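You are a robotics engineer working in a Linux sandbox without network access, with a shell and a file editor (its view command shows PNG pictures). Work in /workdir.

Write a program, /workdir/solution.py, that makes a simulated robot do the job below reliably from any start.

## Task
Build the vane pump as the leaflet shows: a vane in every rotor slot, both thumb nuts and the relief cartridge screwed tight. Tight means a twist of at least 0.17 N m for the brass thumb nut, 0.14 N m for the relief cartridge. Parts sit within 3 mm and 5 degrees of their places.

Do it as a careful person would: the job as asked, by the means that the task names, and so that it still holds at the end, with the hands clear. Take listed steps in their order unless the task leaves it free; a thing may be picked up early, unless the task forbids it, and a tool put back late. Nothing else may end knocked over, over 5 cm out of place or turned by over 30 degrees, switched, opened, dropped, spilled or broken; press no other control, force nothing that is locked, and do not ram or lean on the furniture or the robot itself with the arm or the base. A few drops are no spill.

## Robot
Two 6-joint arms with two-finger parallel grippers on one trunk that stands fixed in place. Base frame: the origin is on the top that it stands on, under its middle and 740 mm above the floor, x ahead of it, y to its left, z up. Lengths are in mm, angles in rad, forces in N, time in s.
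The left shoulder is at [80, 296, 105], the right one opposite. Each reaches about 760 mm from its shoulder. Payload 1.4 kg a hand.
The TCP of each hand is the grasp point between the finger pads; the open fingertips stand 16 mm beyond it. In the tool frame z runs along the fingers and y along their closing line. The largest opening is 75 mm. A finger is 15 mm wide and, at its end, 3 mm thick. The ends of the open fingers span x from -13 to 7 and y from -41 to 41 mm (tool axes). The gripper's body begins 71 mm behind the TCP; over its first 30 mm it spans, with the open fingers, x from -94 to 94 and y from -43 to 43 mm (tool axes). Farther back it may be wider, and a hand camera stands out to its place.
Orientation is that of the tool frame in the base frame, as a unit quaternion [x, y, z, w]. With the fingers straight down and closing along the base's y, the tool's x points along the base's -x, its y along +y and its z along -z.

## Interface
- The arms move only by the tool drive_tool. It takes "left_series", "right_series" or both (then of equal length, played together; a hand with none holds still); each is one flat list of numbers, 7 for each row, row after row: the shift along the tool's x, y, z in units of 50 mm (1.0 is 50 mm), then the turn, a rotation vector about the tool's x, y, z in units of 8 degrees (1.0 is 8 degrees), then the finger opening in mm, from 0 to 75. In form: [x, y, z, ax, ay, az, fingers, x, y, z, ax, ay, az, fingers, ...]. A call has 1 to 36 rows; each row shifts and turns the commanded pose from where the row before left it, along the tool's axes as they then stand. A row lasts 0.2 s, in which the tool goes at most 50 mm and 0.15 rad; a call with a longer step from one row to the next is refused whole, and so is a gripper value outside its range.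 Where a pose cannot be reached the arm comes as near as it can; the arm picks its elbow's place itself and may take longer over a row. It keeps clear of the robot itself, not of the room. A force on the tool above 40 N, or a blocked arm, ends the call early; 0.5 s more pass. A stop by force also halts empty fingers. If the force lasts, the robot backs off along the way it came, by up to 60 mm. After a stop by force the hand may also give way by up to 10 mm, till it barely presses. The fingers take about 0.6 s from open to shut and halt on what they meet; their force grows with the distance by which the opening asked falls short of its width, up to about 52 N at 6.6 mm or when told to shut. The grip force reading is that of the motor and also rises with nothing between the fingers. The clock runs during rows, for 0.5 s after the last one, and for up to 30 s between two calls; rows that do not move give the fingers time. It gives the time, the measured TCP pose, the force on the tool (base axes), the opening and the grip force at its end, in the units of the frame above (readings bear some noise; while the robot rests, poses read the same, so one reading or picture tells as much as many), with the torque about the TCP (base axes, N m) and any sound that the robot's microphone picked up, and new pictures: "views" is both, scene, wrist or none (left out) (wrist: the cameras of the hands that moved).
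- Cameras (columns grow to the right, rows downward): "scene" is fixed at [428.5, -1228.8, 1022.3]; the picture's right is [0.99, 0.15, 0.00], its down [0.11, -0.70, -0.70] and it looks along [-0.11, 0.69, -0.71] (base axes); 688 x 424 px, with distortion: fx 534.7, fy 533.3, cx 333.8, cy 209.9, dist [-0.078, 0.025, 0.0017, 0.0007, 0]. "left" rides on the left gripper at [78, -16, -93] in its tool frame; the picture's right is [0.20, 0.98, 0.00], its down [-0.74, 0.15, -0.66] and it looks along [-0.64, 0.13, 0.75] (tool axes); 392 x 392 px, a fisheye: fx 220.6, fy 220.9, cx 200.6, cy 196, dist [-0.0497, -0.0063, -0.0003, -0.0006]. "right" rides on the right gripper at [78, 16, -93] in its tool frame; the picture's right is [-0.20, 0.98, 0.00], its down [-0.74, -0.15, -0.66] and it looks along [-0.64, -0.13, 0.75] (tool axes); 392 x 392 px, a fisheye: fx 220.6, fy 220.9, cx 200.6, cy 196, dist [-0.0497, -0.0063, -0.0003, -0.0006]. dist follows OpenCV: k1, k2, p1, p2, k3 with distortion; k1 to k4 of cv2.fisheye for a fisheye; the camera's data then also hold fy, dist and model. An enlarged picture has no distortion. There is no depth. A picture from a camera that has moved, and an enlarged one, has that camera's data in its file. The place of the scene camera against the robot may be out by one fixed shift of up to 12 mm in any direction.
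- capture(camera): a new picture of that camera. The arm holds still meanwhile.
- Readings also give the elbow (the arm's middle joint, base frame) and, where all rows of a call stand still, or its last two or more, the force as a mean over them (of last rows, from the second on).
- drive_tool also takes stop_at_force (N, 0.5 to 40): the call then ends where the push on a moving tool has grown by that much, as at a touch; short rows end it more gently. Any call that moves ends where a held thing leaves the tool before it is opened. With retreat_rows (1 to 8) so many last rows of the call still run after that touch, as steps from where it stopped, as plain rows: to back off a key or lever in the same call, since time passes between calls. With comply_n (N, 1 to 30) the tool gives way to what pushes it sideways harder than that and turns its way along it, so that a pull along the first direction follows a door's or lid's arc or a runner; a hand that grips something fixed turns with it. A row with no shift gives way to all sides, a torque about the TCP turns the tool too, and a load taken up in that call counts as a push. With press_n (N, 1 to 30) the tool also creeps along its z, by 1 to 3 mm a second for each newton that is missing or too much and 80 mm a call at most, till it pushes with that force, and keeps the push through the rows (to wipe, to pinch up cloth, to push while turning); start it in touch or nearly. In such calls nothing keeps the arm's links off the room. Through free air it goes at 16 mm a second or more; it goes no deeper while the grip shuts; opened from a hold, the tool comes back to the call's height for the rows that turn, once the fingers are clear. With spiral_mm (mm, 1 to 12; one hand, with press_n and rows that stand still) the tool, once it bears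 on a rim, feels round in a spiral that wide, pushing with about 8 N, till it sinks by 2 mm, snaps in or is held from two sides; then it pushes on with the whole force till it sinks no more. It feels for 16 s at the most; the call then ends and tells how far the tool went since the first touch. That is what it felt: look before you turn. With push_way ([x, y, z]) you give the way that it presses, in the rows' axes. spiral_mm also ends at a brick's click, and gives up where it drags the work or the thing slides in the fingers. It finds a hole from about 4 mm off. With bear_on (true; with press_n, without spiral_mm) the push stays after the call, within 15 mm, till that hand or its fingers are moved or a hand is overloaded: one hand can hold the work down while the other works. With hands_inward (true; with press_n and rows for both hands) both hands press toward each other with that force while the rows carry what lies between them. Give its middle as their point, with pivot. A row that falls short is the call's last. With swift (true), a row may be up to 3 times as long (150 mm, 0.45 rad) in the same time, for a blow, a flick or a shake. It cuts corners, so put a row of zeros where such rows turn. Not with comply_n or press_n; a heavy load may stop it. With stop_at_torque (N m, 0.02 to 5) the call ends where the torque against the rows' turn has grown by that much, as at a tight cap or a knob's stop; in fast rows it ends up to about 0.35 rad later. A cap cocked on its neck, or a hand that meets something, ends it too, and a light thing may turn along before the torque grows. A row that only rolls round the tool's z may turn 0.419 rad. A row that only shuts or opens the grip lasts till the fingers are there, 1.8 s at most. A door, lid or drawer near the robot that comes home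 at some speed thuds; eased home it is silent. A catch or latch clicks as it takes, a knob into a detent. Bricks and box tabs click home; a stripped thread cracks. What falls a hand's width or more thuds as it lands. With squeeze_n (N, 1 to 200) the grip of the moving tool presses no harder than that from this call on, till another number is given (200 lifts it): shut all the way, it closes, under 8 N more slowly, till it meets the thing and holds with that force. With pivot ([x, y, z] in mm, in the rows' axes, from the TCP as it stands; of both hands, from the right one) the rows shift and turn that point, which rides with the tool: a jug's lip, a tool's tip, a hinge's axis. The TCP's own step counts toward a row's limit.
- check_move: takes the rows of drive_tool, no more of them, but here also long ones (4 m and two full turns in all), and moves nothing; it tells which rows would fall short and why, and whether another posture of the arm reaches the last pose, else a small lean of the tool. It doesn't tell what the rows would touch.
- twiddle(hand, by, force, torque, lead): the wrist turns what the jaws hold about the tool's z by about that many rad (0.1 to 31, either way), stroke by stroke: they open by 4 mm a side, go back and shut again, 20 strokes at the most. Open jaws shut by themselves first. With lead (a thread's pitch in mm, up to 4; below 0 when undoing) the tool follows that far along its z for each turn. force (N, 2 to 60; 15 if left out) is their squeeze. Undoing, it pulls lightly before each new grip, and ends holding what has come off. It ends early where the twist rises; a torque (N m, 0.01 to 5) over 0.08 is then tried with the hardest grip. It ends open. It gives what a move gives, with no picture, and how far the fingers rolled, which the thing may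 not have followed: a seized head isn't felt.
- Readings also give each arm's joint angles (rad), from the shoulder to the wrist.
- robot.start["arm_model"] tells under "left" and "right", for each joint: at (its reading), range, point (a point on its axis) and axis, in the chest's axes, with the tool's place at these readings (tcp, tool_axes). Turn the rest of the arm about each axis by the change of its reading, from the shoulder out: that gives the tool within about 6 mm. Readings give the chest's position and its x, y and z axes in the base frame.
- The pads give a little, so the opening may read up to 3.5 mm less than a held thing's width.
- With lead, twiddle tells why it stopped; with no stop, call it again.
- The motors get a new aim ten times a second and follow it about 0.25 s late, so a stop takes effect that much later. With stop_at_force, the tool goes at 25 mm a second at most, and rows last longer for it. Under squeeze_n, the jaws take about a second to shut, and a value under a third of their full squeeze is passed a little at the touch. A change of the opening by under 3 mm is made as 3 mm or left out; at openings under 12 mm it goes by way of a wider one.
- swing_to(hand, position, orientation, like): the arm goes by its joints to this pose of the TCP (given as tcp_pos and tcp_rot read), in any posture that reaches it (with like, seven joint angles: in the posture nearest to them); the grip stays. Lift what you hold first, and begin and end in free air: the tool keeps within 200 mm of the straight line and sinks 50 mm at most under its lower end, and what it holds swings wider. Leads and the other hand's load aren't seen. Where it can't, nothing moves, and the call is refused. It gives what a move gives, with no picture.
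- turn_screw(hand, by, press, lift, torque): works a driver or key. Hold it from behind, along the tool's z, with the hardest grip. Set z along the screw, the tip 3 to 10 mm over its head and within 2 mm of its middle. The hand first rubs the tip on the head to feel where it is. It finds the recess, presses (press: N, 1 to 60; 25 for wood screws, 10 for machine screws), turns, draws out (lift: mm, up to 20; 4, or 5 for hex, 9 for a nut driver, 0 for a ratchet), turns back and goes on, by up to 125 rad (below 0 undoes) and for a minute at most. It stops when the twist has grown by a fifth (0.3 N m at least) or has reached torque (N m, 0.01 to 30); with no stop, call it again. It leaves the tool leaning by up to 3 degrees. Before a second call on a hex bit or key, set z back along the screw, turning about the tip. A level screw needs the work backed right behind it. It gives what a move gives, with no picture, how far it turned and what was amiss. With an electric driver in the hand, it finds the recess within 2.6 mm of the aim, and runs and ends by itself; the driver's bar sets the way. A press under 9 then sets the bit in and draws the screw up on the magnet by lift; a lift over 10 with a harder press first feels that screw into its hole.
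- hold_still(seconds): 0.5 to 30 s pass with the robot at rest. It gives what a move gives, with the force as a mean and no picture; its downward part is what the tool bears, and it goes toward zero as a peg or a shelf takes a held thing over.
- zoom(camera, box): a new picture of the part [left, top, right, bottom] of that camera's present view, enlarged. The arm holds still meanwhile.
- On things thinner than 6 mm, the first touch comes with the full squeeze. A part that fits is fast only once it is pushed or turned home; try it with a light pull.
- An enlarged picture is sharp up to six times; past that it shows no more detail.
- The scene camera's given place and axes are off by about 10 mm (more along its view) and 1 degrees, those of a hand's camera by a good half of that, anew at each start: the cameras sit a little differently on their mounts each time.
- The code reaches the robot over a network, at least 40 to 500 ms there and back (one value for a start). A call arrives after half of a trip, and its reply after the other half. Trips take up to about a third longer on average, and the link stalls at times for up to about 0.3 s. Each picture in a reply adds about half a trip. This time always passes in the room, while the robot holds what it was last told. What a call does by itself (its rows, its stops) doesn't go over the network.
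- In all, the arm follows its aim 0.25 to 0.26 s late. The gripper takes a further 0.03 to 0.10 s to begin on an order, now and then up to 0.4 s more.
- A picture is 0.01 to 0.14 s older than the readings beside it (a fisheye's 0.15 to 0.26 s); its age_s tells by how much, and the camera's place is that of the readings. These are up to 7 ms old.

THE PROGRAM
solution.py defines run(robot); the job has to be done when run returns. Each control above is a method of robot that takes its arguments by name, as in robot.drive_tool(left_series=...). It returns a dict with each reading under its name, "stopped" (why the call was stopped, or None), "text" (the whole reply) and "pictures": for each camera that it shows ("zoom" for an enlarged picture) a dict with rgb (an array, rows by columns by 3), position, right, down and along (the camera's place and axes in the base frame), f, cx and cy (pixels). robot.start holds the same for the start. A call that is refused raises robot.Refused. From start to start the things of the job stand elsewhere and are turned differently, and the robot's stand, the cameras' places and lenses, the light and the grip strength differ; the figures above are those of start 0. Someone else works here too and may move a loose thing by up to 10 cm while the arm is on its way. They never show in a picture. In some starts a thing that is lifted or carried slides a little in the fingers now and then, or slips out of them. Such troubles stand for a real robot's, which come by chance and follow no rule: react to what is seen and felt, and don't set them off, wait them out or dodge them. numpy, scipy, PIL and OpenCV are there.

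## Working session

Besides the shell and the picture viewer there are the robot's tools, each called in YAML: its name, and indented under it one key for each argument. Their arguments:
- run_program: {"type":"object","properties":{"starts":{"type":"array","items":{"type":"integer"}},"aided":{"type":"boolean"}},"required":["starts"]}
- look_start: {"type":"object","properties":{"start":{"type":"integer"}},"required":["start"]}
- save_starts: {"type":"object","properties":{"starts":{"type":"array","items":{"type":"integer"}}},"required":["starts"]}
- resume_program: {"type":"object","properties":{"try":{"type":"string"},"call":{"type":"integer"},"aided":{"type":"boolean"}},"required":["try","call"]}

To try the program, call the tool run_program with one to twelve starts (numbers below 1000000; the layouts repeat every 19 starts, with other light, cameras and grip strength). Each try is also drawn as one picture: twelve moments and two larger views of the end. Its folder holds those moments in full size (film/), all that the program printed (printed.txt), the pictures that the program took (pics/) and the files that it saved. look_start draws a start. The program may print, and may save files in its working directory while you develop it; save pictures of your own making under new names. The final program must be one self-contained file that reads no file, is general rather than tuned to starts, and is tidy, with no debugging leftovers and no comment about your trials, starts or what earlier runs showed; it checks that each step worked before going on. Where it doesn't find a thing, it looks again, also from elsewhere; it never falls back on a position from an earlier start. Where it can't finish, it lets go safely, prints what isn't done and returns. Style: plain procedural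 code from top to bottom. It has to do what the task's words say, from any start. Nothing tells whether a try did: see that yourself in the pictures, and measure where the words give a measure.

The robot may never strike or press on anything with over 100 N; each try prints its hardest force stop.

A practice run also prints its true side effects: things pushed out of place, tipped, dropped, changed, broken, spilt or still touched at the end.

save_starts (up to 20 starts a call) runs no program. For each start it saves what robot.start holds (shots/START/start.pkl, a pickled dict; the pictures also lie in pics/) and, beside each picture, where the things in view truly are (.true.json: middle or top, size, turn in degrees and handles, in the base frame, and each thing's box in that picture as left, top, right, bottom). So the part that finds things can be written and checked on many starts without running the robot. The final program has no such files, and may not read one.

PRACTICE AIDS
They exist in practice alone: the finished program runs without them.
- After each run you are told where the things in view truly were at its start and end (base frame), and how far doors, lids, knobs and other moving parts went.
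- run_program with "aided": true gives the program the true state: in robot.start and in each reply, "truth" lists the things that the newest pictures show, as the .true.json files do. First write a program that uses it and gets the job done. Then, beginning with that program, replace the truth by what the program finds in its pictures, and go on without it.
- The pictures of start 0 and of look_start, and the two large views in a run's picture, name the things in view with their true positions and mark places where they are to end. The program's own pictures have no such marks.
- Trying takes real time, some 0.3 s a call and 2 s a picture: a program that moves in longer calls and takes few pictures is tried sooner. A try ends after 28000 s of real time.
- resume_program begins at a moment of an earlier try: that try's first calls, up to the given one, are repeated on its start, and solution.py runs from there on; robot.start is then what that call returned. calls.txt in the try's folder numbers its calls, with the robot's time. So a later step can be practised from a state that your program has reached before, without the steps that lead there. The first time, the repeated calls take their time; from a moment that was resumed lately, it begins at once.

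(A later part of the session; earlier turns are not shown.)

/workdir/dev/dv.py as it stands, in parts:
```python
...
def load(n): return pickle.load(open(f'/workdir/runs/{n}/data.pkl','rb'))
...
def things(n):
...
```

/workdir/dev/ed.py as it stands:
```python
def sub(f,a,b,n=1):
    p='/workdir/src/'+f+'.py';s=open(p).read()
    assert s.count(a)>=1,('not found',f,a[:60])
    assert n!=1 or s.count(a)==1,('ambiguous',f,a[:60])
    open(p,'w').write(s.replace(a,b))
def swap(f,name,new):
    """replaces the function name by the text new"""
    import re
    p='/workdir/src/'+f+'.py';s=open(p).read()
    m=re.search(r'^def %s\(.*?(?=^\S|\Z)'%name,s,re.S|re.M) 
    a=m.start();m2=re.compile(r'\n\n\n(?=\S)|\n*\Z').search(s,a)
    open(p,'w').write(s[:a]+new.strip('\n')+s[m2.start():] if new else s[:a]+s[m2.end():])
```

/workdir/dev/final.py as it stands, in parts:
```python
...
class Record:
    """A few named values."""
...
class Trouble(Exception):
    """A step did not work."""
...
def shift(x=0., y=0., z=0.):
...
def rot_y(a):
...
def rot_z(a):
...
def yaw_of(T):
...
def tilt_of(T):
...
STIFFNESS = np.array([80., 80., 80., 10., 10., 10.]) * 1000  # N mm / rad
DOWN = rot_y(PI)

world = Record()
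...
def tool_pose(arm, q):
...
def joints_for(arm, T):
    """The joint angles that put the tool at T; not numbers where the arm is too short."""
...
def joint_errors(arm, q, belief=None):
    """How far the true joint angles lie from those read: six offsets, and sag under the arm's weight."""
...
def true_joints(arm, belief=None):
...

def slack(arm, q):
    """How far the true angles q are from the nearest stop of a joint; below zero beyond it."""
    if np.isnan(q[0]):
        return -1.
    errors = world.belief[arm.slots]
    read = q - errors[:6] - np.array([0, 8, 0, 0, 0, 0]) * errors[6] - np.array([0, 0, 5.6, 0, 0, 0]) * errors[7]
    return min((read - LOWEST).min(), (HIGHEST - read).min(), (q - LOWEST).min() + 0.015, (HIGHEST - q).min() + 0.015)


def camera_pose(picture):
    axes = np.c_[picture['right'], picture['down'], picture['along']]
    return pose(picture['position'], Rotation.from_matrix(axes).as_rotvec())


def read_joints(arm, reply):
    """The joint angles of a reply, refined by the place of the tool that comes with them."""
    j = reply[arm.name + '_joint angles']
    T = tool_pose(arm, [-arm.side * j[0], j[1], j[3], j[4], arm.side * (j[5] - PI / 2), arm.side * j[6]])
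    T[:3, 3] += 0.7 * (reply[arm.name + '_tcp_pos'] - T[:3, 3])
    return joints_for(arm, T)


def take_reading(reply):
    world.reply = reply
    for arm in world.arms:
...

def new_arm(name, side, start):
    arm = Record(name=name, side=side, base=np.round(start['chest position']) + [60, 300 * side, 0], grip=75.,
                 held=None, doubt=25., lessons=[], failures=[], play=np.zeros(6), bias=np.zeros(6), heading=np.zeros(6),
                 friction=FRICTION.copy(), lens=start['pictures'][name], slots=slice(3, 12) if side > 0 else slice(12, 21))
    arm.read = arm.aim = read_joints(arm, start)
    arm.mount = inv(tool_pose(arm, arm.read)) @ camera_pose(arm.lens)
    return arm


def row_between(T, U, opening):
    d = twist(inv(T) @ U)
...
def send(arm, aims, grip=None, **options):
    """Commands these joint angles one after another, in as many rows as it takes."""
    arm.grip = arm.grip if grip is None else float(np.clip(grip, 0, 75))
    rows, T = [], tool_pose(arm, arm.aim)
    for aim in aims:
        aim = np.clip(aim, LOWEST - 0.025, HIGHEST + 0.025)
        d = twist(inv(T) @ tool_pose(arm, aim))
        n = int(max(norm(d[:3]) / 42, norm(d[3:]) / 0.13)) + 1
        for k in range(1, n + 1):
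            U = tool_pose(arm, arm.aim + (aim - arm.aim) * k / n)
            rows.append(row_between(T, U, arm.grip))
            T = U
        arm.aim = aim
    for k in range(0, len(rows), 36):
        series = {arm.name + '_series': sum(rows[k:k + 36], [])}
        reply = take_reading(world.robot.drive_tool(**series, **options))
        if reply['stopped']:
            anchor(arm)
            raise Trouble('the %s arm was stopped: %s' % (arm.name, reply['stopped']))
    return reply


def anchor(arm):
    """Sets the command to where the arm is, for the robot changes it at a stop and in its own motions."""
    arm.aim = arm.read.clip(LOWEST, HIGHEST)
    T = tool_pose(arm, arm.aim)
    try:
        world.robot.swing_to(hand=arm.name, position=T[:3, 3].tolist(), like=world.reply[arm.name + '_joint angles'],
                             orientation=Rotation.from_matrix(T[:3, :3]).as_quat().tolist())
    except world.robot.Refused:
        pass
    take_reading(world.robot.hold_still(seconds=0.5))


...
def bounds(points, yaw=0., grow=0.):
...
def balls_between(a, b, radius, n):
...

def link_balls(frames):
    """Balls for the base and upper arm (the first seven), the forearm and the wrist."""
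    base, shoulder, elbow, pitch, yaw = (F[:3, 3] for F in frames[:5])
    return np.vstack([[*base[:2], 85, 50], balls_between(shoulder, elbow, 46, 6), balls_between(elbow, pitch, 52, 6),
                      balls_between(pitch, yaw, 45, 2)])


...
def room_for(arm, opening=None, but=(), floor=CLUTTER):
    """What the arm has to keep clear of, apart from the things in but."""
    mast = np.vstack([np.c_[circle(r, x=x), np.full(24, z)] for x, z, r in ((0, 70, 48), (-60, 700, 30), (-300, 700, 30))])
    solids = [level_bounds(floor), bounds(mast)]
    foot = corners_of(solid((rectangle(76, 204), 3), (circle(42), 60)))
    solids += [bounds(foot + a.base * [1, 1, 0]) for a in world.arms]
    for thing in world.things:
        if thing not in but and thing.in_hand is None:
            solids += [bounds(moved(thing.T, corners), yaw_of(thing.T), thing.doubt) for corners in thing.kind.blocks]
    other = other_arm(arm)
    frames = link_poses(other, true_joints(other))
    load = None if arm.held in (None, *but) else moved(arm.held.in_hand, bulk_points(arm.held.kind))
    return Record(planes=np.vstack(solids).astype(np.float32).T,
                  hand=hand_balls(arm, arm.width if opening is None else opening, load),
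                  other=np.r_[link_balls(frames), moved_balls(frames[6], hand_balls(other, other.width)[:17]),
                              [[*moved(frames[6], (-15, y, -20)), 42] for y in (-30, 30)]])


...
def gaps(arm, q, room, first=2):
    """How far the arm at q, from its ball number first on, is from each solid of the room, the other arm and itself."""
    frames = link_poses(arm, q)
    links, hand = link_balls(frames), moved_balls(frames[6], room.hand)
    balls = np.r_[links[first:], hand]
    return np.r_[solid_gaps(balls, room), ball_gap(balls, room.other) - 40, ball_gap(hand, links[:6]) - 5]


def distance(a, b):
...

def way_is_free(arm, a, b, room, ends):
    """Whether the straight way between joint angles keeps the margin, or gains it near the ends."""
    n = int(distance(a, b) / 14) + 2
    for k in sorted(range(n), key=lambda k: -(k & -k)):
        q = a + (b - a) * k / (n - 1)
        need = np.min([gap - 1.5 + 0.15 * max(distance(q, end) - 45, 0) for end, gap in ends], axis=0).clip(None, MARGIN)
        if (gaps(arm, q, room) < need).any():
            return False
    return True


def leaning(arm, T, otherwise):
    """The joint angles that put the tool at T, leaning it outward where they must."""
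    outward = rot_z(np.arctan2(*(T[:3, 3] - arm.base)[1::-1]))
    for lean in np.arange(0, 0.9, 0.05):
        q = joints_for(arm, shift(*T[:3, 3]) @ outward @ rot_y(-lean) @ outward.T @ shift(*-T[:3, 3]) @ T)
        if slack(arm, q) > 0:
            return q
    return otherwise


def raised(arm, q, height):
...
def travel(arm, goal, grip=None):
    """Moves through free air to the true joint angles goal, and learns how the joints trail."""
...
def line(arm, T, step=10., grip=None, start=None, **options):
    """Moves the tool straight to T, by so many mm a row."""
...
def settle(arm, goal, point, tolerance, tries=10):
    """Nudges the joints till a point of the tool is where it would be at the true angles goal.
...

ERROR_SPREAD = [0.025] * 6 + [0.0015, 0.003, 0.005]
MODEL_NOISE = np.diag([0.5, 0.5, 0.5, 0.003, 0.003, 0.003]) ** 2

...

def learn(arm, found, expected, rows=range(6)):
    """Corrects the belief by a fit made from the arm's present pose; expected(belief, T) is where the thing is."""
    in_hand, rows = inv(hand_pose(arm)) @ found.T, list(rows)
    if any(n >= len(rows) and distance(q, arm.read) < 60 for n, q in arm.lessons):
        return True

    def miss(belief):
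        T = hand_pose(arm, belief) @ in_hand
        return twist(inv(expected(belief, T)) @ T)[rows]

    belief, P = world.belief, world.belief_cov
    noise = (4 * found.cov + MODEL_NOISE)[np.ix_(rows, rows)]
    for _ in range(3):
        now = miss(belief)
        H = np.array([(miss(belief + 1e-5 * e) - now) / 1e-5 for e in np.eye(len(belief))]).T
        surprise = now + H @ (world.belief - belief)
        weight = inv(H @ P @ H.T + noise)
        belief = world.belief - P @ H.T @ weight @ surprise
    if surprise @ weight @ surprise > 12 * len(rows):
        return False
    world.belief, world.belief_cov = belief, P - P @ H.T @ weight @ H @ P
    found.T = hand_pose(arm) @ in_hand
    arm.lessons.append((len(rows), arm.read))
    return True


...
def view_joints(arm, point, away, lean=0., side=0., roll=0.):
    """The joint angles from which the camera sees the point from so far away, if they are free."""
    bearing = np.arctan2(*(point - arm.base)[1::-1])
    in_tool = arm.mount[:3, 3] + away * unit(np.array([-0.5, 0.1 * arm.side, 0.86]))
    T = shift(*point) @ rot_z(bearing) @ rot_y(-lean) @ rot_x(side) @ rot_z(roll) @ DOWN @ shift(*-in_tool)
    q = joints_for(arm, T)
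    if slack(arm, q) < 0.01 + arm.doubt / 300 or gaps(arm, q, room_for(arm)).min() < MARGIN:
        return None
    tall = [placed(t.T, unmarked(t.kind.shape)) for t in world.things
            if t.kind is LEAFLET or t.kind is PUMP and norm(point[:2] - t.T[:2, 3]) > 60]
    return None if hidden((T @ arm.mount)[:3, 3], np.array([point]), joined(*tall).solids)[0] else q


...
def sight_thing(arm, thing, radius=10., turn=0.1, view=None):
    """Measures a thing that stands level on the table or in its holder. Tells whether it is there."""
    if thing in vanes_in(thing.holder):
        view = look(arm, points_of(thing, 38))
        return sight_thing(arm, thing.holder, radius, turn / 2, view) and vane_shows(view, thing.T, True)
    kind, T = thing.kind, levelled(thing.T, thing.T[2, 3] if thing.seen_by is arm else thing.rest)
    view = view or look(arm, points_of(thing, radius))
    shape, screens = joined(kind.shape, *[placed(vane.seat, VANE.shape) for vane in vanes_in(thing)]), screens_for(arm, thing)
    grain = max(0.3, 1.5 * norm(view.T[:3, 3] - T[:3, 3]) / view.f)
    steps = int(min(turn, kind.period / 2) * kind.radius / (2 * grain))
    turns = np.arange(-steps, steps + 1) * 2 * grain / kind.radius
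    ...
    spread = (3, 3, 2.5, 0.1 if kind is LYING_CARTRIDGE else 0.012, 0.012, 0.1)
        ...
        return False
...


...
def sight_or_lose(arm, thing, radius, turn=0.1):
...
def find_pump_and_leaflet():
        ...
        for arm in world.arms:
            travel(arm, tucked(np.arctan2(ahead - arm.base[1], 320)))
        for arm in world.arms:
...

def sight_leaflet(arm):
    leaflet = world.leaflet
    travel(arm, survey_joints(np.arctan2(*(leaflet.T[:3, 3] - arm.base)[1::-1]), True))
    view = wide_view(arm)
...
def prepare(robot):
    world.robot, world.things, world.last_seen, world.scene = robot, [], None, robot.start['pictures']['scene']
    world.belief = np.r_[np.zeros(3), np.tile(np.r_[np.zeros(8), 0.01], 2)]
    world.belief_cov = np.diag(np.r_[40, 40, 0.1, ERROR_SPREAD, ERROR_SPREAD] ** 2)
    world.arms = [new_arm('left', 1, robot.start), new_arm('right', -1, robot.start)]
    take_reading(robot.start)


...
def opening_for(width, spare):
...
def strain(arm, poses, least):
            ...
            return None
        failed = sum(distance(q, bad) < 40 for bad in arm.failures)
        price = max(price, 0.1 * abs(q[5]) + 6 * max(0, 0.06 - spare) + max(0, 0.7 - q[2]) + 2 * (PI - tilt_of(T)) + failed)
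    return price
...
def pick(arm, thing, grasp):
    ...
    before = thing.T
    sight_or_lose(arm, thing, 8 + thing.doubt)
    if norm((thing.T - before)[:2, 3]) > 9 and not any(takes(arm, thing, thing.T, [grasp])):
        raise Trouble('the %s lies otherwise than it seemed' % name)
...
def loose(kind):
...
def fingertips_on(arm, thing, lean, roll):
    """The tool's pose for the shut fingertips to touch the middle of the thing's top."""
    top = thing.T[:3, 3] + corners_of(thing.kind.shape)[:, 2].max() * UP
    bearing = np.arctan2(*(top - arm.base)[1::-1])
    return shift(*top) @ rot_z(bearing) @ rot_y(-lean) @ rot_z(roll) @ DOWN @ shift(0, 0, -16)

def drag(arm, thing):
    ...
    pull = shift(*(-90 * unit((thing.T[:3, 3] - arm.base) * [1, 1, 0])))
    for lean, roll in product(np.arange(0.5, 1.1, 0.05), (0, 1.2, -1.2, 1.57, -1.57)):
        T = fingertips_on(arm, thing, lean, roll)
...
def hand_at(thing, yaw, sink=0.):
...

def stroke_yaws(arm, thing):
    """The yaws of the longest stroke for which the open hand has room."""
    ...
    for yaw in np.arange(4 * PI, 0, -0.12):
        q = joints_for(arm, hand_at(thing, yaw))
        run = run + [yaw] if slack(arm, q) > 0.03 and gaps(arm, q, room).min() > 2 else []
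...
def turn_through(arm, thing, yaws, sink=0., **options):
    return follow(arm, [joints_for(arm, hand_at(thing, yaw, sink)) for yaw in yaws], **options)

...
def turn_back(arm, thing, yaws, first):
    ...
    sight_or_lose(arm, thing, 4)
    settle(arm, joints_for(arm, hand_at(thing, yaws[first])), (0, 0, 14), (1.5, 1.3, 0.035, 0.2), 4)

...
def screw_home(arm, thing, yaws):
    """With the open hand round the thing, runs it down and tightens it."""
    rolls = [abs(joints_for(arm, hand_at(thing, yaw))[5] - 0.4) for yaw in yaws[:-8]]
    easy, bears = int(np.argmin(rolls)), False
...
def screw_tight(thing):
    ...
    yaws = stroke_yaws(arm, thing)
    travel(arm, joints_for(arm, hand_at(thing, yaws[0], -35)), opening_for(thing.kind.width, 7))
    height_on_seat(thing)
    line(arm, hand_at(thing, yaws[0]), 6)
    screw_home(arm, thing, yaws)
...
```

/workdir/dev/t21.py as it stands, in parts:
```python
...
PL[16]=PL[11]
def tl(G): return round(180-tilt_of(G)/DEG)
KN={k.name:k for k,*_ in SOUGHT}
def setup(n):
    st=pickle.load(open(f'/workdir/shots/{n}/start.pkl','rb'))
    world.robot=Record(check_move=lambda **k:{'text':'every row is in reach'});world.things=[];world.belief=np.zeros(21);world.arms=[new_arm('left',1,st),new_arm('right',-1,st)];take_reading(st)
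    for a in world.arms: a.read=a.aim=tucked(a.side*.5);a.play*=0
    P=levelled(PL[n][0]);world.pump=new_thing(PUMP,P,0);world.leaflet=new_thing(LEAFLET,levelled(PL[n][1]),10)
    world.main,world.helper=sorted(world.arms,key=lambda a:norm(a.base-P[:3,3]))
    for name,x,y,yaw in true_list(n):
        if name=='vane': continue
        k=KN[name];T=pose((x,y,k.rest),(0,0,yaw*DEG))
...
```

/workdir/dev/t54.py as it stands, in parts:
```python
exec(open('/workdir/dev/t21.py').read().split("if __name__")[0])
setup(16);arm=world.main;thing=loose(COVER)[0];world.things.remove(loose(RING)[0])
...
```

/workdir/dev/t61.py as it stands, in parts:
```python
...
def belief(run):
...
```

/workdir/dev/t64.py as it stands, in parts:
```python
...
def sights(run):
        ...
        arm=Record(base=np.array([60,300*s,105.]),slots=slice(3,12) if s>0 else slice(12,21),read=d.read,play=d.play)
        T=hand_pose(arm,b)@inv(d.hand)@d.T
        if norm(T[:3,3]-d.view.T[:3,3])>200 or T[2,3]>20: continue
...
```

```bash
cd /workdir; cp -r src /tmp/src_031; cat > /tmp/e1.py <<'E'
exec(open('/workdir/dev/ed.py').read())
sub('f_look',"thing.T[2, 3] if thing.seen_by is arm else thing.rest)","thing.T[2, 3] if thing.seen_by is arm or thing.rest is None else thing.rest)")
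sub('d_arm',"DOWN = rot_y(PI)\n","HOME = np.array([0, 0.42, 1.28, 1.43, 0, 0])  # the posture in which the tool's place reads true\nDOWN = rot_y(PI)\n")
swap('d_arm','hand_pose','''
def base_for(arm, belief=None):
    """Where the arm has to be thought to stand, for its joint errors to cancel at HOME."""
    return arm.foot + (tool_pose(arm, HOME) - tool_pose(arm, HOME + joint_errors(arm, HOME, belief)))[:3, 3]


def hand_pose(arm, belief=None):
    T = tool_pose(arm, true_joints(arm, belief))
    return T if belief is None else shift(*base_for(arm, belief) - arm.base) @ T
''')
swap('d_arm','slack','''
def slack(arm, q):
    """How far the true angles q are from the nearest stop of a joint; below zero beyond it.

    An arm that is thought to stand off its foot meets the stops of its elbow and wrist early when it is stretched.
    """
    if np.isnan(q[0]):
        return -1.
    errors = world.belief[arm.slots]
    read = q - errors[:6] - np.array([0, 8, 0, 0, 0, 0]) * errors[6] - np.array([0, 0, 5.6, 0, 0, 0]) * errors[7]
    ahead, bend = (arm.base - arm.foot) @ [cos(q[0]), sin(q[0]), 0], max(q[2] - 0.24, 0.01)
    return min((read - LOWEST).min(), (HIGHEST - read).min(), (q - LOWEST).min() + 0.015, (HIGHEST - q).min() + 0.015,
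               bend - np.sqrt(abs(ahead) / 120), HIGHEST[3] + 0.015 - q[3] - ahead / (740 * sin(bend / 2)))
''')
swap('d_arm','read_joints','''
def read_joints(arm, reply):
    """The joint angles of a reply, refined by the place of the tool that comes with them."""
    j = reply[arm.name + '_joint angles']
    rough = np.array([-arm.side * j[0], j[1], j[3], j[4], arm.side * (j[5] - PI / 2), arm.side * j[6]])
    T = tool_pose(arm, rough)
    T[:3, 3] += 0.7 * (arm.base - arm.foot + reply[arm.name + '_tcp_pos'] - T[:3, 3])
    fine = joints_for(arm, T)
    return fine if abs(fine - rough).max() < 0.05 else rough
''')
swap('d_arm','new_arm','''
def new_arm(name, side, start):
    foot = np.round(start['chest position']) + [60, 300 * side, 0]
    arm = Record(name=name, side=side, foot=foot, base=foot, grip=75., held=None, doubt=25., lessons=[], failures=[],
                 play=np.zeros(6), bias=np.zeros(6), heading=np.zeros(6), friction=FRICTION.copy(),
                 lens=start['pictures'][name], slots=slice(3, 12) if side > 0 else slice(12, 21))
    arm.read = arm.aim = read_joints(arm, start)
    arm.mount = inv(tool_pose(arm, arm.read)) @ camera_pose(arm.lens)
    return arm
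''')
sub('d_arm',"""    T = tool_pose(arm, arm.aim)
    try:""","""    T = shift(*arm.foot - arm.base) @ tool_pose(arm, arm.aim)
    try:""")
sub('e_plan',"bounds(foot + a.base * [1, 1, 0])","bounds(foot + a.foot * [1, 1, 0])")
swap('e_plan','link_balls','''
def link_balls(arm, frames):
    """Balls for the base and upper arm (the first seven), the forearm and the wrist."""
    shoulder, elbow, pitch, yaw = (F[:3, 3] + share * (arm.foot - arm.base) for F, share in zip(frames[1:], (1, 0.5, 0, 0)))
    return np.vstack([[*arm.foot[:2], 85, 50], balls_between(shoulder, elbow, 46, 6), balls_between(elbow, pitch, 52, 6),
                      balls_between(pitch, yaw, 45, 2)])
''')
sub('e_plan',"other=np.r_[link_balls(frames),","other=np.r_[link_balls(other, frames),")
sub('e_plan',"links, hand = link_balls(frames),","links, hand = link_balls(arm, frames),")
sub('e_plan',"""        anchor(arm)
        raise Trouble('the %s arm fell short' % arm.name)""","""        anchor(arm)
        arm.failures.append(goal)
        raise Trouble('the %s arm fell short' % arm.name)""")
sub('e_plan',"def way_is_free(","""def failures_near(arm, q):
    return sum(distance(q, bad) < 40 for bad in arm.failures)


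def way_is_free(""")
sub('h_hand',"""        failed = sum(distance(q, bad) < 40 for bad in arm.failures)
        price = max(price, 0.1 * abs(q[5]) + 6 * max(0, 0.06 - spare) + max(0, 0.7 - q[2]) + 2 * (PI - tilt_of(T)) + failed)""","""        awkward = 0.1 * abs(q[5]) + 6 * max(0, 0.06 - spare) + max(0, 0.7 - q[2]) + 2 * (PI - tilt_of(T))
        price = max(price, awkward + failures_near(arm, q))""")
sub('f_look',"if slack(arm, q) < 0.01 + arm.doubt / 300 or gaps(","if slack(arm, q) < 0.01 + arm.doubt / 300 or failures_near(arm, q) or gaps(")
sub('f_look',"ERROR_SPREAD = [0.025] * 6 + [0.0015, 0.003, 0.005]\n","USUAL_ERRORS = [0, -0.015, 0.005, 0, 0, 0, 0.001, 0, 0.005]\nERROR_SPREAD = [0.01, 0.018, 0.025, 0.055, 0.028, 0.048, 0.001, 0.004, 0.004]\n")
sub('f_look',"""    world.belief, world.belief_cov = belief, P - P @ H.T @ weight @ H @ P
""","""    believe(belief, P - P @ H.T @ weight @ H @ P)
""")
sub('f_look',"def learn(arm,","""def believe(belief, covariance):
    world.belief, world.belief_cov = belief, covariance
    for arm in world.arms:
        arm.base = base_for(arm)


def learn(arm,""")
sub('g_find',"""    world.belief = np.r_[np.zeros(3), np.tile(np.r_[np.zeros(8), 0.01], 2)]
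    world.belief_cov = np.diag(np.r_[40, 40, 0.1, ERROR_SPREAD, ERROR_SPREAD] ** 2)
    world.arms = [new_arm('left', 1, robot.start), new_arm('right', -1, robot.start)]
""","""    world.arms = [new_arm('left', 1, robot.start), new_arm('right', -1, robot.start)]
    believe(np.r_[0, 0, 0, USUAL_ERRORS, USUAL_ERRORS], np.diag(np.r_[40, 40, 0.1, ERROR_SPREAD, ERROR_SPREAD] ** 2))
""")
E
python /tmp/e1.py; grep -n "link_balls" src/*.py dev/*.py | head -20
```

```text
src/e_plan.py:36:def link_balls(arm, frames):
src/e_plan.py:80:                  other=np.r_[link_balls(other, frames), moved_balls(frames[6], hand_balls(other, other.width)[:17]),
src/e_plan.py:93:    links, hand = link_balls(arm, frames), moved_balls(frames[6], room.hand)
dev/final.py:773:def link_balls(frames):
dev/final.py:817:                  other=np.r_[link_balls(frames), moved_balls(frames[6], hand_balls(other, other.width)[:17]),
dev/final.py:830:    links, hand = link_balls(frames), moved_balls(frames[6], room.hand)
dev/t30.py:12:    balls=np.r_[link_balls(F),moved_balls(F[6],room.hand)]
```

```bash
cd /workdir; cat > /tmp/e2.py <<'E'
exec(open('/workdir/dev/ed.py').read())
sub('h_hand',"""    sight_or_lose(arm, thing, 8 + thing.doubt)
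    if norm(""","""    if not sight_thing(arm, thing, 8 + thing.doubt):
        sight_or_lose(arm, thing, 35)
    if norm(""")
s=open('/workdir/dev/t21.py').read()
s=s.replace("take_reading(st)\n","take_reading(st)\n    b=np.r_[0,0,0,USUAL_ERRORS,USUAL_ERRORS]\n    for k,x in FITS.items():\n        if int(k.split('start')[1])%19==n: b[(slice(3,12) if n in (11,16) else slice(12,21))]=x[3:12]\n    believe(b,np.eye(21))\n",1)
s=s.replace("def tl(G)","FITS=pickle.load(open('/workdir/dev/fits.pkl','rb'))\ndef tl(G)",1)
open('/workdir/dev/t21.py','w').write(s)
E
python /tmp/e2.py; nproc; (for n in 0 1 2 3 4 5 7 8 9 10 11 12 13 15 16 17 18; do echo $n; done) | xargs -P 4 -I{} timeout 550 python dev/t21.py {} 2>&1 | sort -n
```

```text
2
0 plat:0 roto:0 ring:0 v:0 v:0 v:0 v:0 v:0 v:10 v:10 v:20 cove:44 nut:R20>0(4.2) nut:0(4.1) cart:35(2.4) 58s
1 plat:20 roto:0 ring:20 v:0 v:0 v:0 v:0 v:0 v:0 v:10 v:10 cove:L0>0 nut:0(4.1) nut:0(4.1) cart:R0>35(1.2) 68s
2 plat:10 roto:0 ring:0 v:0 v:0 v:0 v:0 v:0 v:0 v:0 v:0 cove:28 nut:0(4.1) nut:0(4.2) cart:35(1.8) 55s
3 plat:0 roto:0 ring:0 v:0 v:0 v:10 v:10 v:10 v:20 v:20 v:20 cove:10 nut:0(4.2) nut:R40>0(4.1) cart:R20>35(2.4) 61s
4 plat:0 roto:0 ring:0 v:0 v:0 v:0 v:0 v:0 v:0 v:0 v:0 cove:L0>0 nut:0(4.2) nut:0(4.2) cart:35(2.5) 56s
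5 plat:0 roto:0 ring:0 v:0 v:0 v:0 v:0 v:0 v:0 v:0 v:10 cove:28 nut:R35>0(4.1) nut:R35>0(4.1) cart:35(2.2) 56s
7 plat:0 roto:0 ring:0 v:0 v:0 v:0 v:0 v:0 v:0 v:0 v:0 cove:0 nut:R10>0(4.2) nut:0(4.2) cart:R*w31*40>44(2.4) 57s
8 plat:0 roto:0 ring:10 v:0 v:0 v:0 v:0 v:0 v:10 v:10 v:10 cove:0 nut:0(4.1) nut:0(4.1) cart:R*w31*44>35(2.4) 56s
9 plat:10 roto:0 ring:0 v:0 v:0 v:0 v:0 v:10 v:10 v:28 v:28 cove:L0>0 nut:0(4.1) nut:0(4.1) cart:35(1.3) 64s
10 plat:0 roto:0 ring:0 v:0 v:0 v:0 v:0 v:0 v:0 v:0 v:10 cove:35 nut:0(4.1) nut:0(4.2) cart:35(1.6) 55s
11 plat:0 roto:0 ring:0 v:0 v:0 v:0 v:0 v:0 v:0 v:0 v:0 cove:10 nut:0(4.0) nut:0(4.1) cart:R40>35(1.6) 57s
12 plat:0 roto:0 ring:0 v:0 v:0 v:0 v:0 v:0 v:0 v:0 v:0 cove:0 nut:0(4.2) nut:R35>0(4.2) cart:R10>35(2.3) 59s
13 plat:0 roto:40 ring:0 v:0 v:0 v:0 v:0 v:0 v:0 v:0 v:0 cove:0 nut:R20>0(4.1) nut:0(4.2) cart:R40>35(2.2) 66s
15 plat:0 roto:0 ring:0 v:0 v:0 v:0 v:0 v:0 v:0 v:10 v:10 cove:L0>0 nut:0(4.1) nut:R40>0(4.1) cart:R0>35(2.2) 66s
16 plat:0 roto:0 ring:0 v:0 v:0 v:0 v:10 v:10 v:10 v:10 vane:R10>10 cove:NONE[758. 373.] nut:0(NOROOM) nut:R0>0(4.0) cart:L0>35(1.7) 68s
17 plat:0 roto:0 ring:35 v:0 v:0 v:0 v:0 v:0 v:0 v:0 v:0 cove:0 nut:0(4.2) nut:R20>0(4.2) cart:35(2.5) 59s
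18 plat:0 roto:0 ring:0 v:0 v:0 v:0 v:0 v:0 v:0 v:10 v:10 cove:0 nut:0(4.2) nut:0(4.1) cart:R0>35(2.4) 32s
```

```bash
cd /workdir; cat > dev/t69.py <<'E'
exec(open('/workdir/dev/t21.py').read().split("if __name__")[0])
for n in (16,11,5):
    setup(n);arm=world.main;pump=world.pump
    print(n,arm.base,pump.T[:3,3],yaw_of(pump.T)/DEG)
    for x in (-40,40):
        t=loose(NUT)[0];t.T=pump.T@shift(x,0,COVER_TOP)
        room = room_for(arm, opening_for(25, 7), [t], 0)
        for yaw in np.arange(0,2*PI,0.6):
            q=joints_for(arm,hand_at(t,yaw))
            print('  ',x,'%.1f'%yaw,q,'%.3f'%slack(arm,q),'%.1f'%gaps(arm,q,room).min())
setup(16);arm=world.main;thing=loose(COVER)[0];world.things.remove(loose(RING)[0])
room = room_for(arm, 0, [thing], 0)
for lean, roll in product(np.arange(0.7, 1.3, 0.05), (0, 1.2, -1.2, 1.57, -1.57)):
    T = fingertips_on(arm, thing, lean, roll)
    P=[joints_for(arm,U@T) for U in (shift(0,0,45),np.eye(4),shift(0,0,-40),shift(-90))]
    if not np.isnan(P[1][0]): print('%.2f %.2f'%(lean,roll),np.array([slack(arm,q) for q in P]),np.array([gaps(arm,q,room).min() for q in P]),P[1])
E
python dev/t69.py
```

```text
16 [ 40.48 296.66 104.33] [387.98 170.91   0.  ] -134.0986914913932
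   -40 0.0 [-0.23  0.65  1.02  1.47  0.    0.23] -0.037 16.5
   -40 0.6 [-0.17  0.59  1.13  1.43  0.    0.77] 0.002 16.2
   -40 1.2 [-0.14  0.49  1.29  1.37  0.    1.34] 0.058 16.5
   -40 1.8 [-0.15  0.38  1.44  1.32  0.    1.95] 0.008 16.2
   -40 2.4 [-0.19  0.3   1.55  1.3   0.    2.59] -0.639 16.4
   -40 3.0 [-0.27  0.28  1.58  1.29 -0.   -3.02] -0.981 16.1
   -40 3.6 [-0.33  0.32  1.52  1.3  -0.   -2.35] -0.314 16.3
   -40 4.2 [-0.37  0.42  1.39  1.34 -0.   -1.72] 0.090 16.2
   -40 4.8 [-0.36  0.53  1.22  1.39 -0.   -1.13] 0.037 16.3
   -40 5.4 [-0.31  0.62  1.08  1.44 -0.   -0.57] -0.016 16.3
   -40 6.0 [-0.26  0.66  1.01  1.47 -0.   -0.03] -0.041 16.3
   40 0.0 [-0.4   0.48  1.29  1.37  0.    0.4 ] 0.058 16.5
   40 0.6 [-0.35  0.42  1.39  1.34  0.    0.95] 0.090 16.2
   40 1.2 [-0.33  0.32  1.52  1.3   0.    1.53] 0.127 16.5
   40 1.8 [-0.35  0.22  1.65  1.27  0.    2.15] -0.191 16.2
   40 2.4 [-0.41  0.16  1.72  1.26  0.    2.81] -0.855 16.4
   40 3.0 [-0.49  0.16  1.72  1.26 -0.   -2.79] -0.755 16.1
   40 3.6 [-0.56  0.22  1.65  1.27 -0.   -2.13] -0.093 16.3
   40 4.2 [-0.57  0.32  1.52  1.3  -0.   -1.51] 0.126 16.2
   40 4.8 [-0.55  0.42  1.38  1.34 -0.   -0.93] 0.089 16.3
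   40 5.4 [-0.5   0.49  1.28  1.37 -0.   -0.39] 0.058 16.3
   40 6.0 [-0.43  0.5   1.26  1.38  0.    0.15] 0.051 16.3
11 [ 64.29 304.21  99.81] [387.98 170.91   0.  ] -134.0986914913932
   -40 0.0 [-0.26  0.55  1.17  1.42  0.    0.26] 0.089 16.5
   -40 0.6 [-0.2   0.49  1.26  1.39  0.    0.8 ] 0.121 16.2
   -40 1.2 [-0.17  0.39  1.4   1.35  0.    1.37] 0.165 16.5
   -40 1.8 [-0.18  0.29  1.54  1.31  0.    1.98] 0.056 16.2
   -40 2.4 [-0.23  0.21  1.64  1.29  0.    2.63] -0.595 16.4
   -40 3.0 [-0.31  0.2   1.66  1.29 -0.   -2.97] -1.031 16.1
   -40 3.6 [-0.38  0.24  1.6   1.3  -0.   -2.3 ] -0.362 16.3
   -40 4.2 [-0.41  0.34  1.48  1.33 -0.   -1.67] 0.189 16.2
   -40 4.8 [-0.4   0.44  1.33  1.37 -0.   -1.09] 0.146 16.3
   -40 5.4 [-0.35  0.53  1.21  1.41 -0.   -0.53] 0.104 16.3
   -40 6.0 [-0.29  0.56  1.16  1.43  0.    0.01] 0.085 16.3
   40 0.0 [-0.44  0.41  1.38  1.35  0.    0.44] 0.163 16.5
   40 0.6 [-0.39  0.34  1.48  1.33  0.    0.99] 0.189 16.2
   40 1.2 [-0.37  0.24  1.61  1.3   0.    1.57] 0.218 16.5
   40 1.8 [-0.39  0.14  1.72  1.28  0.    2.19] -0.160 16.2
   40 2.4 [-0.47  0.09  1.78  1.27  0.    2.87] -0.830 16.4
   40 3.0 [-0.55  0.09  1.78  1.27 -0.   -2.73] -0.787 16.1
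   40 3.6 [-0.62  0.16  1.7   1.28 -0.   -2.07] -0.124 16.3
   40 4.2 [-0.63  0.26  1.58  1.3  -0.   -1.45] 0.216 16.2
   40 4.8 [-0.6   0.35  1.46  1.33 -0.   -0.88] 0.185 16.3
   40 5.4 [-0.54  0.41  1.37  1.36 -0.   -0.34] 0.160 16.3
   40 6.0 [-0.48  0.42  1.36  1.36  0.    0.19] 0.156 16.3
5 [  39.59 -299.85  109.01] [308.68 -96.9    0.  ] -44.81057611713815
   -40 0.0 [ 0.68  0.37  1.47  1.3  -0.   -0.68] 0.102 16.5
   -40 0.6 [ 0.75  0.41  1.42  1.32 -0.   -0.15] 0.085 16.2
   -40 1.2 [0.81 0.4  1.43 1.31 0.   0.39] 0.090 16.4
   -40 1.8 [0.87 0.33 1.52 1.29 0.   0.93] 0.114 16.1
   -40 2.4 [0.9  0.24 1.64 1.26 0.   1.5 ] 0.142 16.4
   -40 3.0 [0.88 0.14 1.76 1.24 0.   2.12] -0.087 16.2
   -40 3.6 [0.81 0.08 1.83 1.23 0.   2.79] -0.754 16.3
   -40 4.2 [ 0.72  0.08  1.83  1.23 -0.   -2.8 ] -0.838 16.2
   -40 4.8 [ 0.65  0.14  1.76  1.24 -0.   -2.14] -0.170 16.4
   -40 5.4 [ 0.63  0.24  1.65  1.26 -0.   -1.52] 0.142 16.3
   -40 6.0 [ 0.66  0.33  1.52  1.29 -0.   -0.94] 0.115 16.3
   40 0.0 [ 0.47  0.44  1.38  1.33 -0.   -0.47] 0.074 16.5
   40 0.6 [0.54 0.46 1.35 1.34 0.   0.06] 0.063 16.2
   40 1.2 [0.6  0.42 1.4  1.32 0.   0.6 ] 0.079 16.4
   40 1.8 [0.65 0.34 1.51 1.29 0.   1.15] 0.111 16.1
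   40 2.4 [0.66 0.24 1.64 1.26 0.   1.74] 0.141 16.4
   40 3.0 [0.62 0.15 1.74 1.24 0.   2.38] -0.346 16.2
   40 3.6 [0.54 0.11 1.79 1.24 0.   3.06] -1.023 16.3
   40 4.2 [ 0.46  0.14  1.76  1.24 -0.   -2.54] -0.575 16.2
   40 4.8 [ 0.41  0.22  1.67  1.26 -0.   -1.89] 0.074 16.4
   40 5.4 [ 0.41  0.32  1.54  1.28 -0.   -1.29] 0.119 16.3
   40 6.0 [ 0.45  0.41  1.42  1.32 -0.   -0.73] 0.086 16.3
0.90 1.57 [-0.26 -0.03  0.04  0.45] [ 18.72  10.15 -29.85  10.15] [ 0.18  1.25  0.62  0.37 -0.06  1.52]
0.90 -1.57 [-0.26 -0.03  0.05  0.51] [ 19.29  10.15 -29.85  10.15] [ 0.03  1.25  0.62  0.37  0.06 -1.52]
0.95 1.20 [-1.   -0.06  0.02  0.81] [   nan   8.84 -31.16   8.84] [ 0.18  1.27  0.58  0.34 -0.06  1.16]
0.95 -1.20 [-1.   -0.06  0.02  0.84] [   nan   8.84 -31.16   8.84] [ 0.04  1.27  0.58  0.34  0.06 -1.16]
0.95 1.57 [0.01 0.13 0.17 0.45] [ 22.66  10.06 -29.94  10.06] [ 0.18  1.2   0.77  0.22 -0.06  1.53]
0.95 -1.57 [0.01 0.13 0.17 0.51] [ 23.21  10.06 -29.94  10.06] [ 0.03  1.2   0.77  0.22  0.06 -1.53]
1.00 1.20 [-0.03  0.1   0.15  0.81] [ 22.32   8.71 -31.29   8.71] [ 0.18  1.2   0.75  0.19 -0.06  1.16]
1.00 -1.20 [-0.02  0.11  0.15  0.87] [ 22.84   8.71 -31.29   8.71] [ 0.04  1.2   0.75  0.19  0.06 -1.16]
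1.00 1.57 [0.15 0.24 0.26 0.45] [ 24.29   9.97 -30.03   9.97] [ 0.18  1.16  0.88  0.1  -0.07  1.53]
1.00 -1.57 [0.16 0.24 0.26 0.5 ] [ 24.84   9.97 -30.03   9.97] [ 0.03  1.16  0.88  0.1   0.07 -1.53]
1.05 0.00 [-0.26 -0.02  0.06  0.85] [ 19.53 -25.3  -65.3  -25.3 ] [ 0.11  1.24  0.63  0.23 -0.   -0.  ]
1.05 1.20 [0.13 0.22 0.25 0.81] [ 24.16   8.58 -31.42   8.58] [ 0.18  1.16  0.87  0.06 -0.06  1.16]
1.05 -1.20 [0.13 0.22 0.25 0.87] [ 24.67   4.78 -35.22   4.78] [ 0.03  1.16  0.87  0.06  0.06 -1.16]
1.05 1.57 [0.26 0.32 0.34 0.44] [ 25.24   9.88 -30.12   9.88] [ 0.18  1.14  0.97 -0.02 -0.07  1.53]
1.05 -1.57 [0.26 0.33 0.34 0.5 ] [ 25.79   9.88 -30.12   9.88] [ 0.03  1.14  0.97 -0.02  0.07 -1.53]
1.10 0.00 [0.02 0.14 0.19 0.91] [ 13.09 -31.91 -71.91 -31.91] [0.11 1.18 0.79 0.08 0.   0.  ]
1.10 1.20 [0.25 0.31 0.33 0.8 ] [ 25.21   8.46 -31.54   8.46] [ 0.18  1.14  0.96 -0.06 -0.06  1.17]
1.10 -1.20 [0.25 0.31 0.33 0.86] [ 25.72  -1.01 -41.01  -1.01] [ 0.03  1.14  0.96 -0.06  0.06 -1.17]
1.10 1.57 [0.35 0.39 0.4  0.44] [ 25.81   9.68 -30.32   9.68] [ 0.18  1.13  1.04 -0.13 -0.07  1.53]
1.10 -1.57 [0.35 0.4  0.4  0.5 ] [ 26.36   9.68 -30.32   9.68] [ 0.03  1.13  1.04 -0.13  0.07 -1.53]
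1.15 0.00 [0.17 0.25 0.29 0.97] [  6.53 -38.47 -78.47 -38.47] [ 0.11  1.14  0.9  -0.05 -0.   -0.  ]
1.15 1.20 [0.34 0.38 0.39 0.8 ] [ 25.84   8.34 -31.66   8.34] [ 0.18  1.13  1.03 -0.17 -0.07  1.17]
1.15 -1.20 [0.34 0.39 0.39 0.86] [ 26.35  -6.83 -46.83  -6.83] [ 0.03  1.13  1.03 -0.17  0.07 -1.17]
1.15 1.57 [0.42 0.42 0.42 0.43] [ 26.13   4.94 -35.06   4.94] [ 0.19  1.13  1.1  -0.23 -0.07  1.54]
1.15 -1.57 [0.42 0.45 0.45 0.5 ] [ 26.68   4.94 -35.06   4.94] [ 0.03  1.13  1.1  -0.23  0.07 -1.54]
1.20 0.00 [0.28 0.34 0.36 1.01] [  0.03 -44.97 -84.97 -44.97] [ 0.11  1.12  0.99 -0.17  0.    0.  ]
1.20 1.20 [0.41 0.44 0.44 0.79] [ 26.21   5.6  -34.4    5.6 ] [ 0.18  1.12  1.09 -0.27 -0.07  1.17]
1.20 -1.20 [0.41 0.45 0.44 0.86] [ 26.72 -12.66 -52.66 -12.66] [ 0.03  1.12  1.09 -0.27  0.07 -1.17]
1.20 1.57 [0.41 0.41 0.41 0.43] [ 26.24   0.18 -39.82   0.18] [ 0.19  1.13  1.14 -0.33 -0.07  1.54]
1.20 -1.57 [0.48 0.49 0.48 0.49] [ 26.79   0.18 -39.82   0.18] [ 0.03  1.13  1.14 -0.33  0.07 -1.54]
1.25 0.00 [0.37 0.42 0.43 0.92] [ -6.38 -51.38 -91.38 -51.38] [ 0.11  1.11  1.06 -0.28  0.    0.  ]
1.25 1.20 [0.47 0.49 0.48 0.79] [ 26.36   0.91 -39.09   0.91] [ 0.18  1.12  1.14 -0.37 -0.07  1.18]
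1.25 -1.20 [0.47 0.5  0.48 0.83] [ 26.52 -18.48 -58.48 -18.48] [ 0.03  1.12  1.14 -0.37  0.07 -1.18]
1.25 1.57 [0.41 0.41 0.41 0.42] [ 26.18  -4.6  -44.6   -4.6 ] [ 0.19  1.14  1.18 -0.42 -0.08  1.54]
1.25 -1.57 [0.49 0.49 0.49 0.49] [ 26.74  -4.6  -44.6   -4.6 ] [ 0.03  1.14  1.18 -0.42  0.08 -1.54]
1.30 0.00 [0.44 0.48 0.48 0.82] [-12.7 -57.7 -97.7 -57.7] [ 0.11  1.1   1.12 -0.38  0.    0.  ]
1.30 1.20 [0.52 0.53 0.51 0.74] [ 26.33  -3.8  -43.8   -3.8 ] [ 0.18  1.13  1.18 -0.47 -0.07  1.18]
1.30 -1.20 [0.52 0.53 0.51 0.73] [ 20.71 -24.29 -64.29 -24.29] [ 0.03  1.13  1.18 -0.47  0.07 -1.18]
1.30 1.57 [0.41 0.41 0.41 0.42] [ 25.97  -9.4  -49.4   -9.4 ] [ 0.19  1.15  1.21 -0.52 -0.08  1.55]
1.30 -1.57 [0.49 0.49 0.49 0.49] [ 26.53  -9.4  -49.4   -9.4 ] [ 0.03  1.15  1.21 -0.52  0.08 -1.55]
```

```bash
cd /workdir; cat > /tmp/e3.py <<'E'
exec(open('/workdir/dev/ed.py').read())
swap('e_plan','leaning','''
def leant(arm, T, lean):
    """The tool's pose T, leant so that the fingers point away from the arm's base."""
    outward = shift(*T[:3, 3]) @ rot_z(np.arctan2(*(T[:3, 3] - arm.base)[1::-1]))
    return outward @ rot_y(-lean) @ inv(outward) @ T


def leaning(arm, T, otherwise):
    """The joint angles that put the tool at T, leaning it outward where they must."""
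    postures = (joints_for(arm, leant(arm, T, lean)) for lean in np.arange(0, 0.9, 0.05))
    return next((q for q in postures if slack(arm, q) > 0), otherwise)
''')
sub('j_screw','''def stroke_yaws(''','''def joints_at(arm, thing, yaw, sink=0.):
    """The joint angles for hand_at. The hand leans a little where the wrist would meet its stop."""
    T = hand_at(thing, yaw, sink)
    spare = slack(arm, joints_for(arm, T) * [1, 1, 1, 1, 1, 0])
    return joints_for(arm, leant(arm, T, np.clip(0.025 - 0.6 * spare, 0, 0.05)))


def stroke_yaws(''')
sub('j_screw',"q = joints_for(arm, hand_at(thing, yaw))","q = joints_at(arm, thing, yaw)")
sub('j_screw',"[joints_for(arm, hand_at(thing, yaw, sink)) for yaw in yaws]","[joints_at(arm, thing, yaw, sink) for yaw in yaws]")
sub('j_screw',"settle(arm, joints_for(arm, hand_at(thing, yaws[first])),","settle(arm, joints_at(arm, thing, yaws[first]),")
sub('j_screw',"abs(joints_for(arm, hand_at(thing, yaw))[5] - 0.4)","abs(joints_at(arm, thing, yaw)[5] - 0.4)")
sub('j_screw',"travel(arm, joints_for(arm, hand_at(thing, yaws[0], -35)),","travel(arm, raised(arm, joints_at(arm, thing, yaws[0]), 35),")
sub('j_screw',"line(arm, hand_at(thing, yaws[0]), 6)","line(arm, tool_pose(arm, joints_at(arm, thing, yaws[0])), 6)")
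sub('i_job',"np.arange(0.5, 1.1, 0.05)","np.arange(0.5, 1.25, 0.05)")
sub('i_job','''    bearing = np.arctan2(*(top - arm.base)[1::-1])
    return shift(*top) @ rot_z(bearing) @ rot_y(-lean)''','''    return shift(*top) @ rot_z(bearing_of(arm, top)) @ rot_y(-lean)''')
sub('e_plan',"rot_z(np.arctan2(*(T[:3, 3] - arm.base)[1::-1]))","rot_z(bearing_of(arm, T[:3, 3]))")
sub('e_plan',"def leant(",'''def bearing_of(arm, point):
    return np.arctan2(point[1] - arm.base[1], point[0] - arm.base[0])


def leant(''')
sub('f_look',"""    bearing = np.arctan2(*(point - arm.base)[1::-1])
""","")
sub('f_look',"T = shift(*point) @ rot_z(bearing) @","T = shift(*point) @ rot_z(bearing_of(arm, point)) @")
sub('g_find',"np.arctan2(*(leaflet.T[:3, 3] - arm.base)[1::-1])","bearing_of(arm, leaflet.T[:3, 3])")
sub('g_find',"np.arctan2(ahead - arm.base[1], 320)","bearing_of(arm, (380, ahead))")
E
python /tmp/e3.py; python dev/t21.py 16; cat solution.py
```

```text
16 plat:0 roto:0 ring:0 v:0 v:0 v:0 v:10 v:10 v:10 v:10 vane:R10>10 cove:NONE[758. 373.] nut:0(4.1) nut:R0>0(4.0) cart:L0>35(1.7) 29s
exec(open('/workdir/dev/run.py').read())
run=guarded(_run)
```

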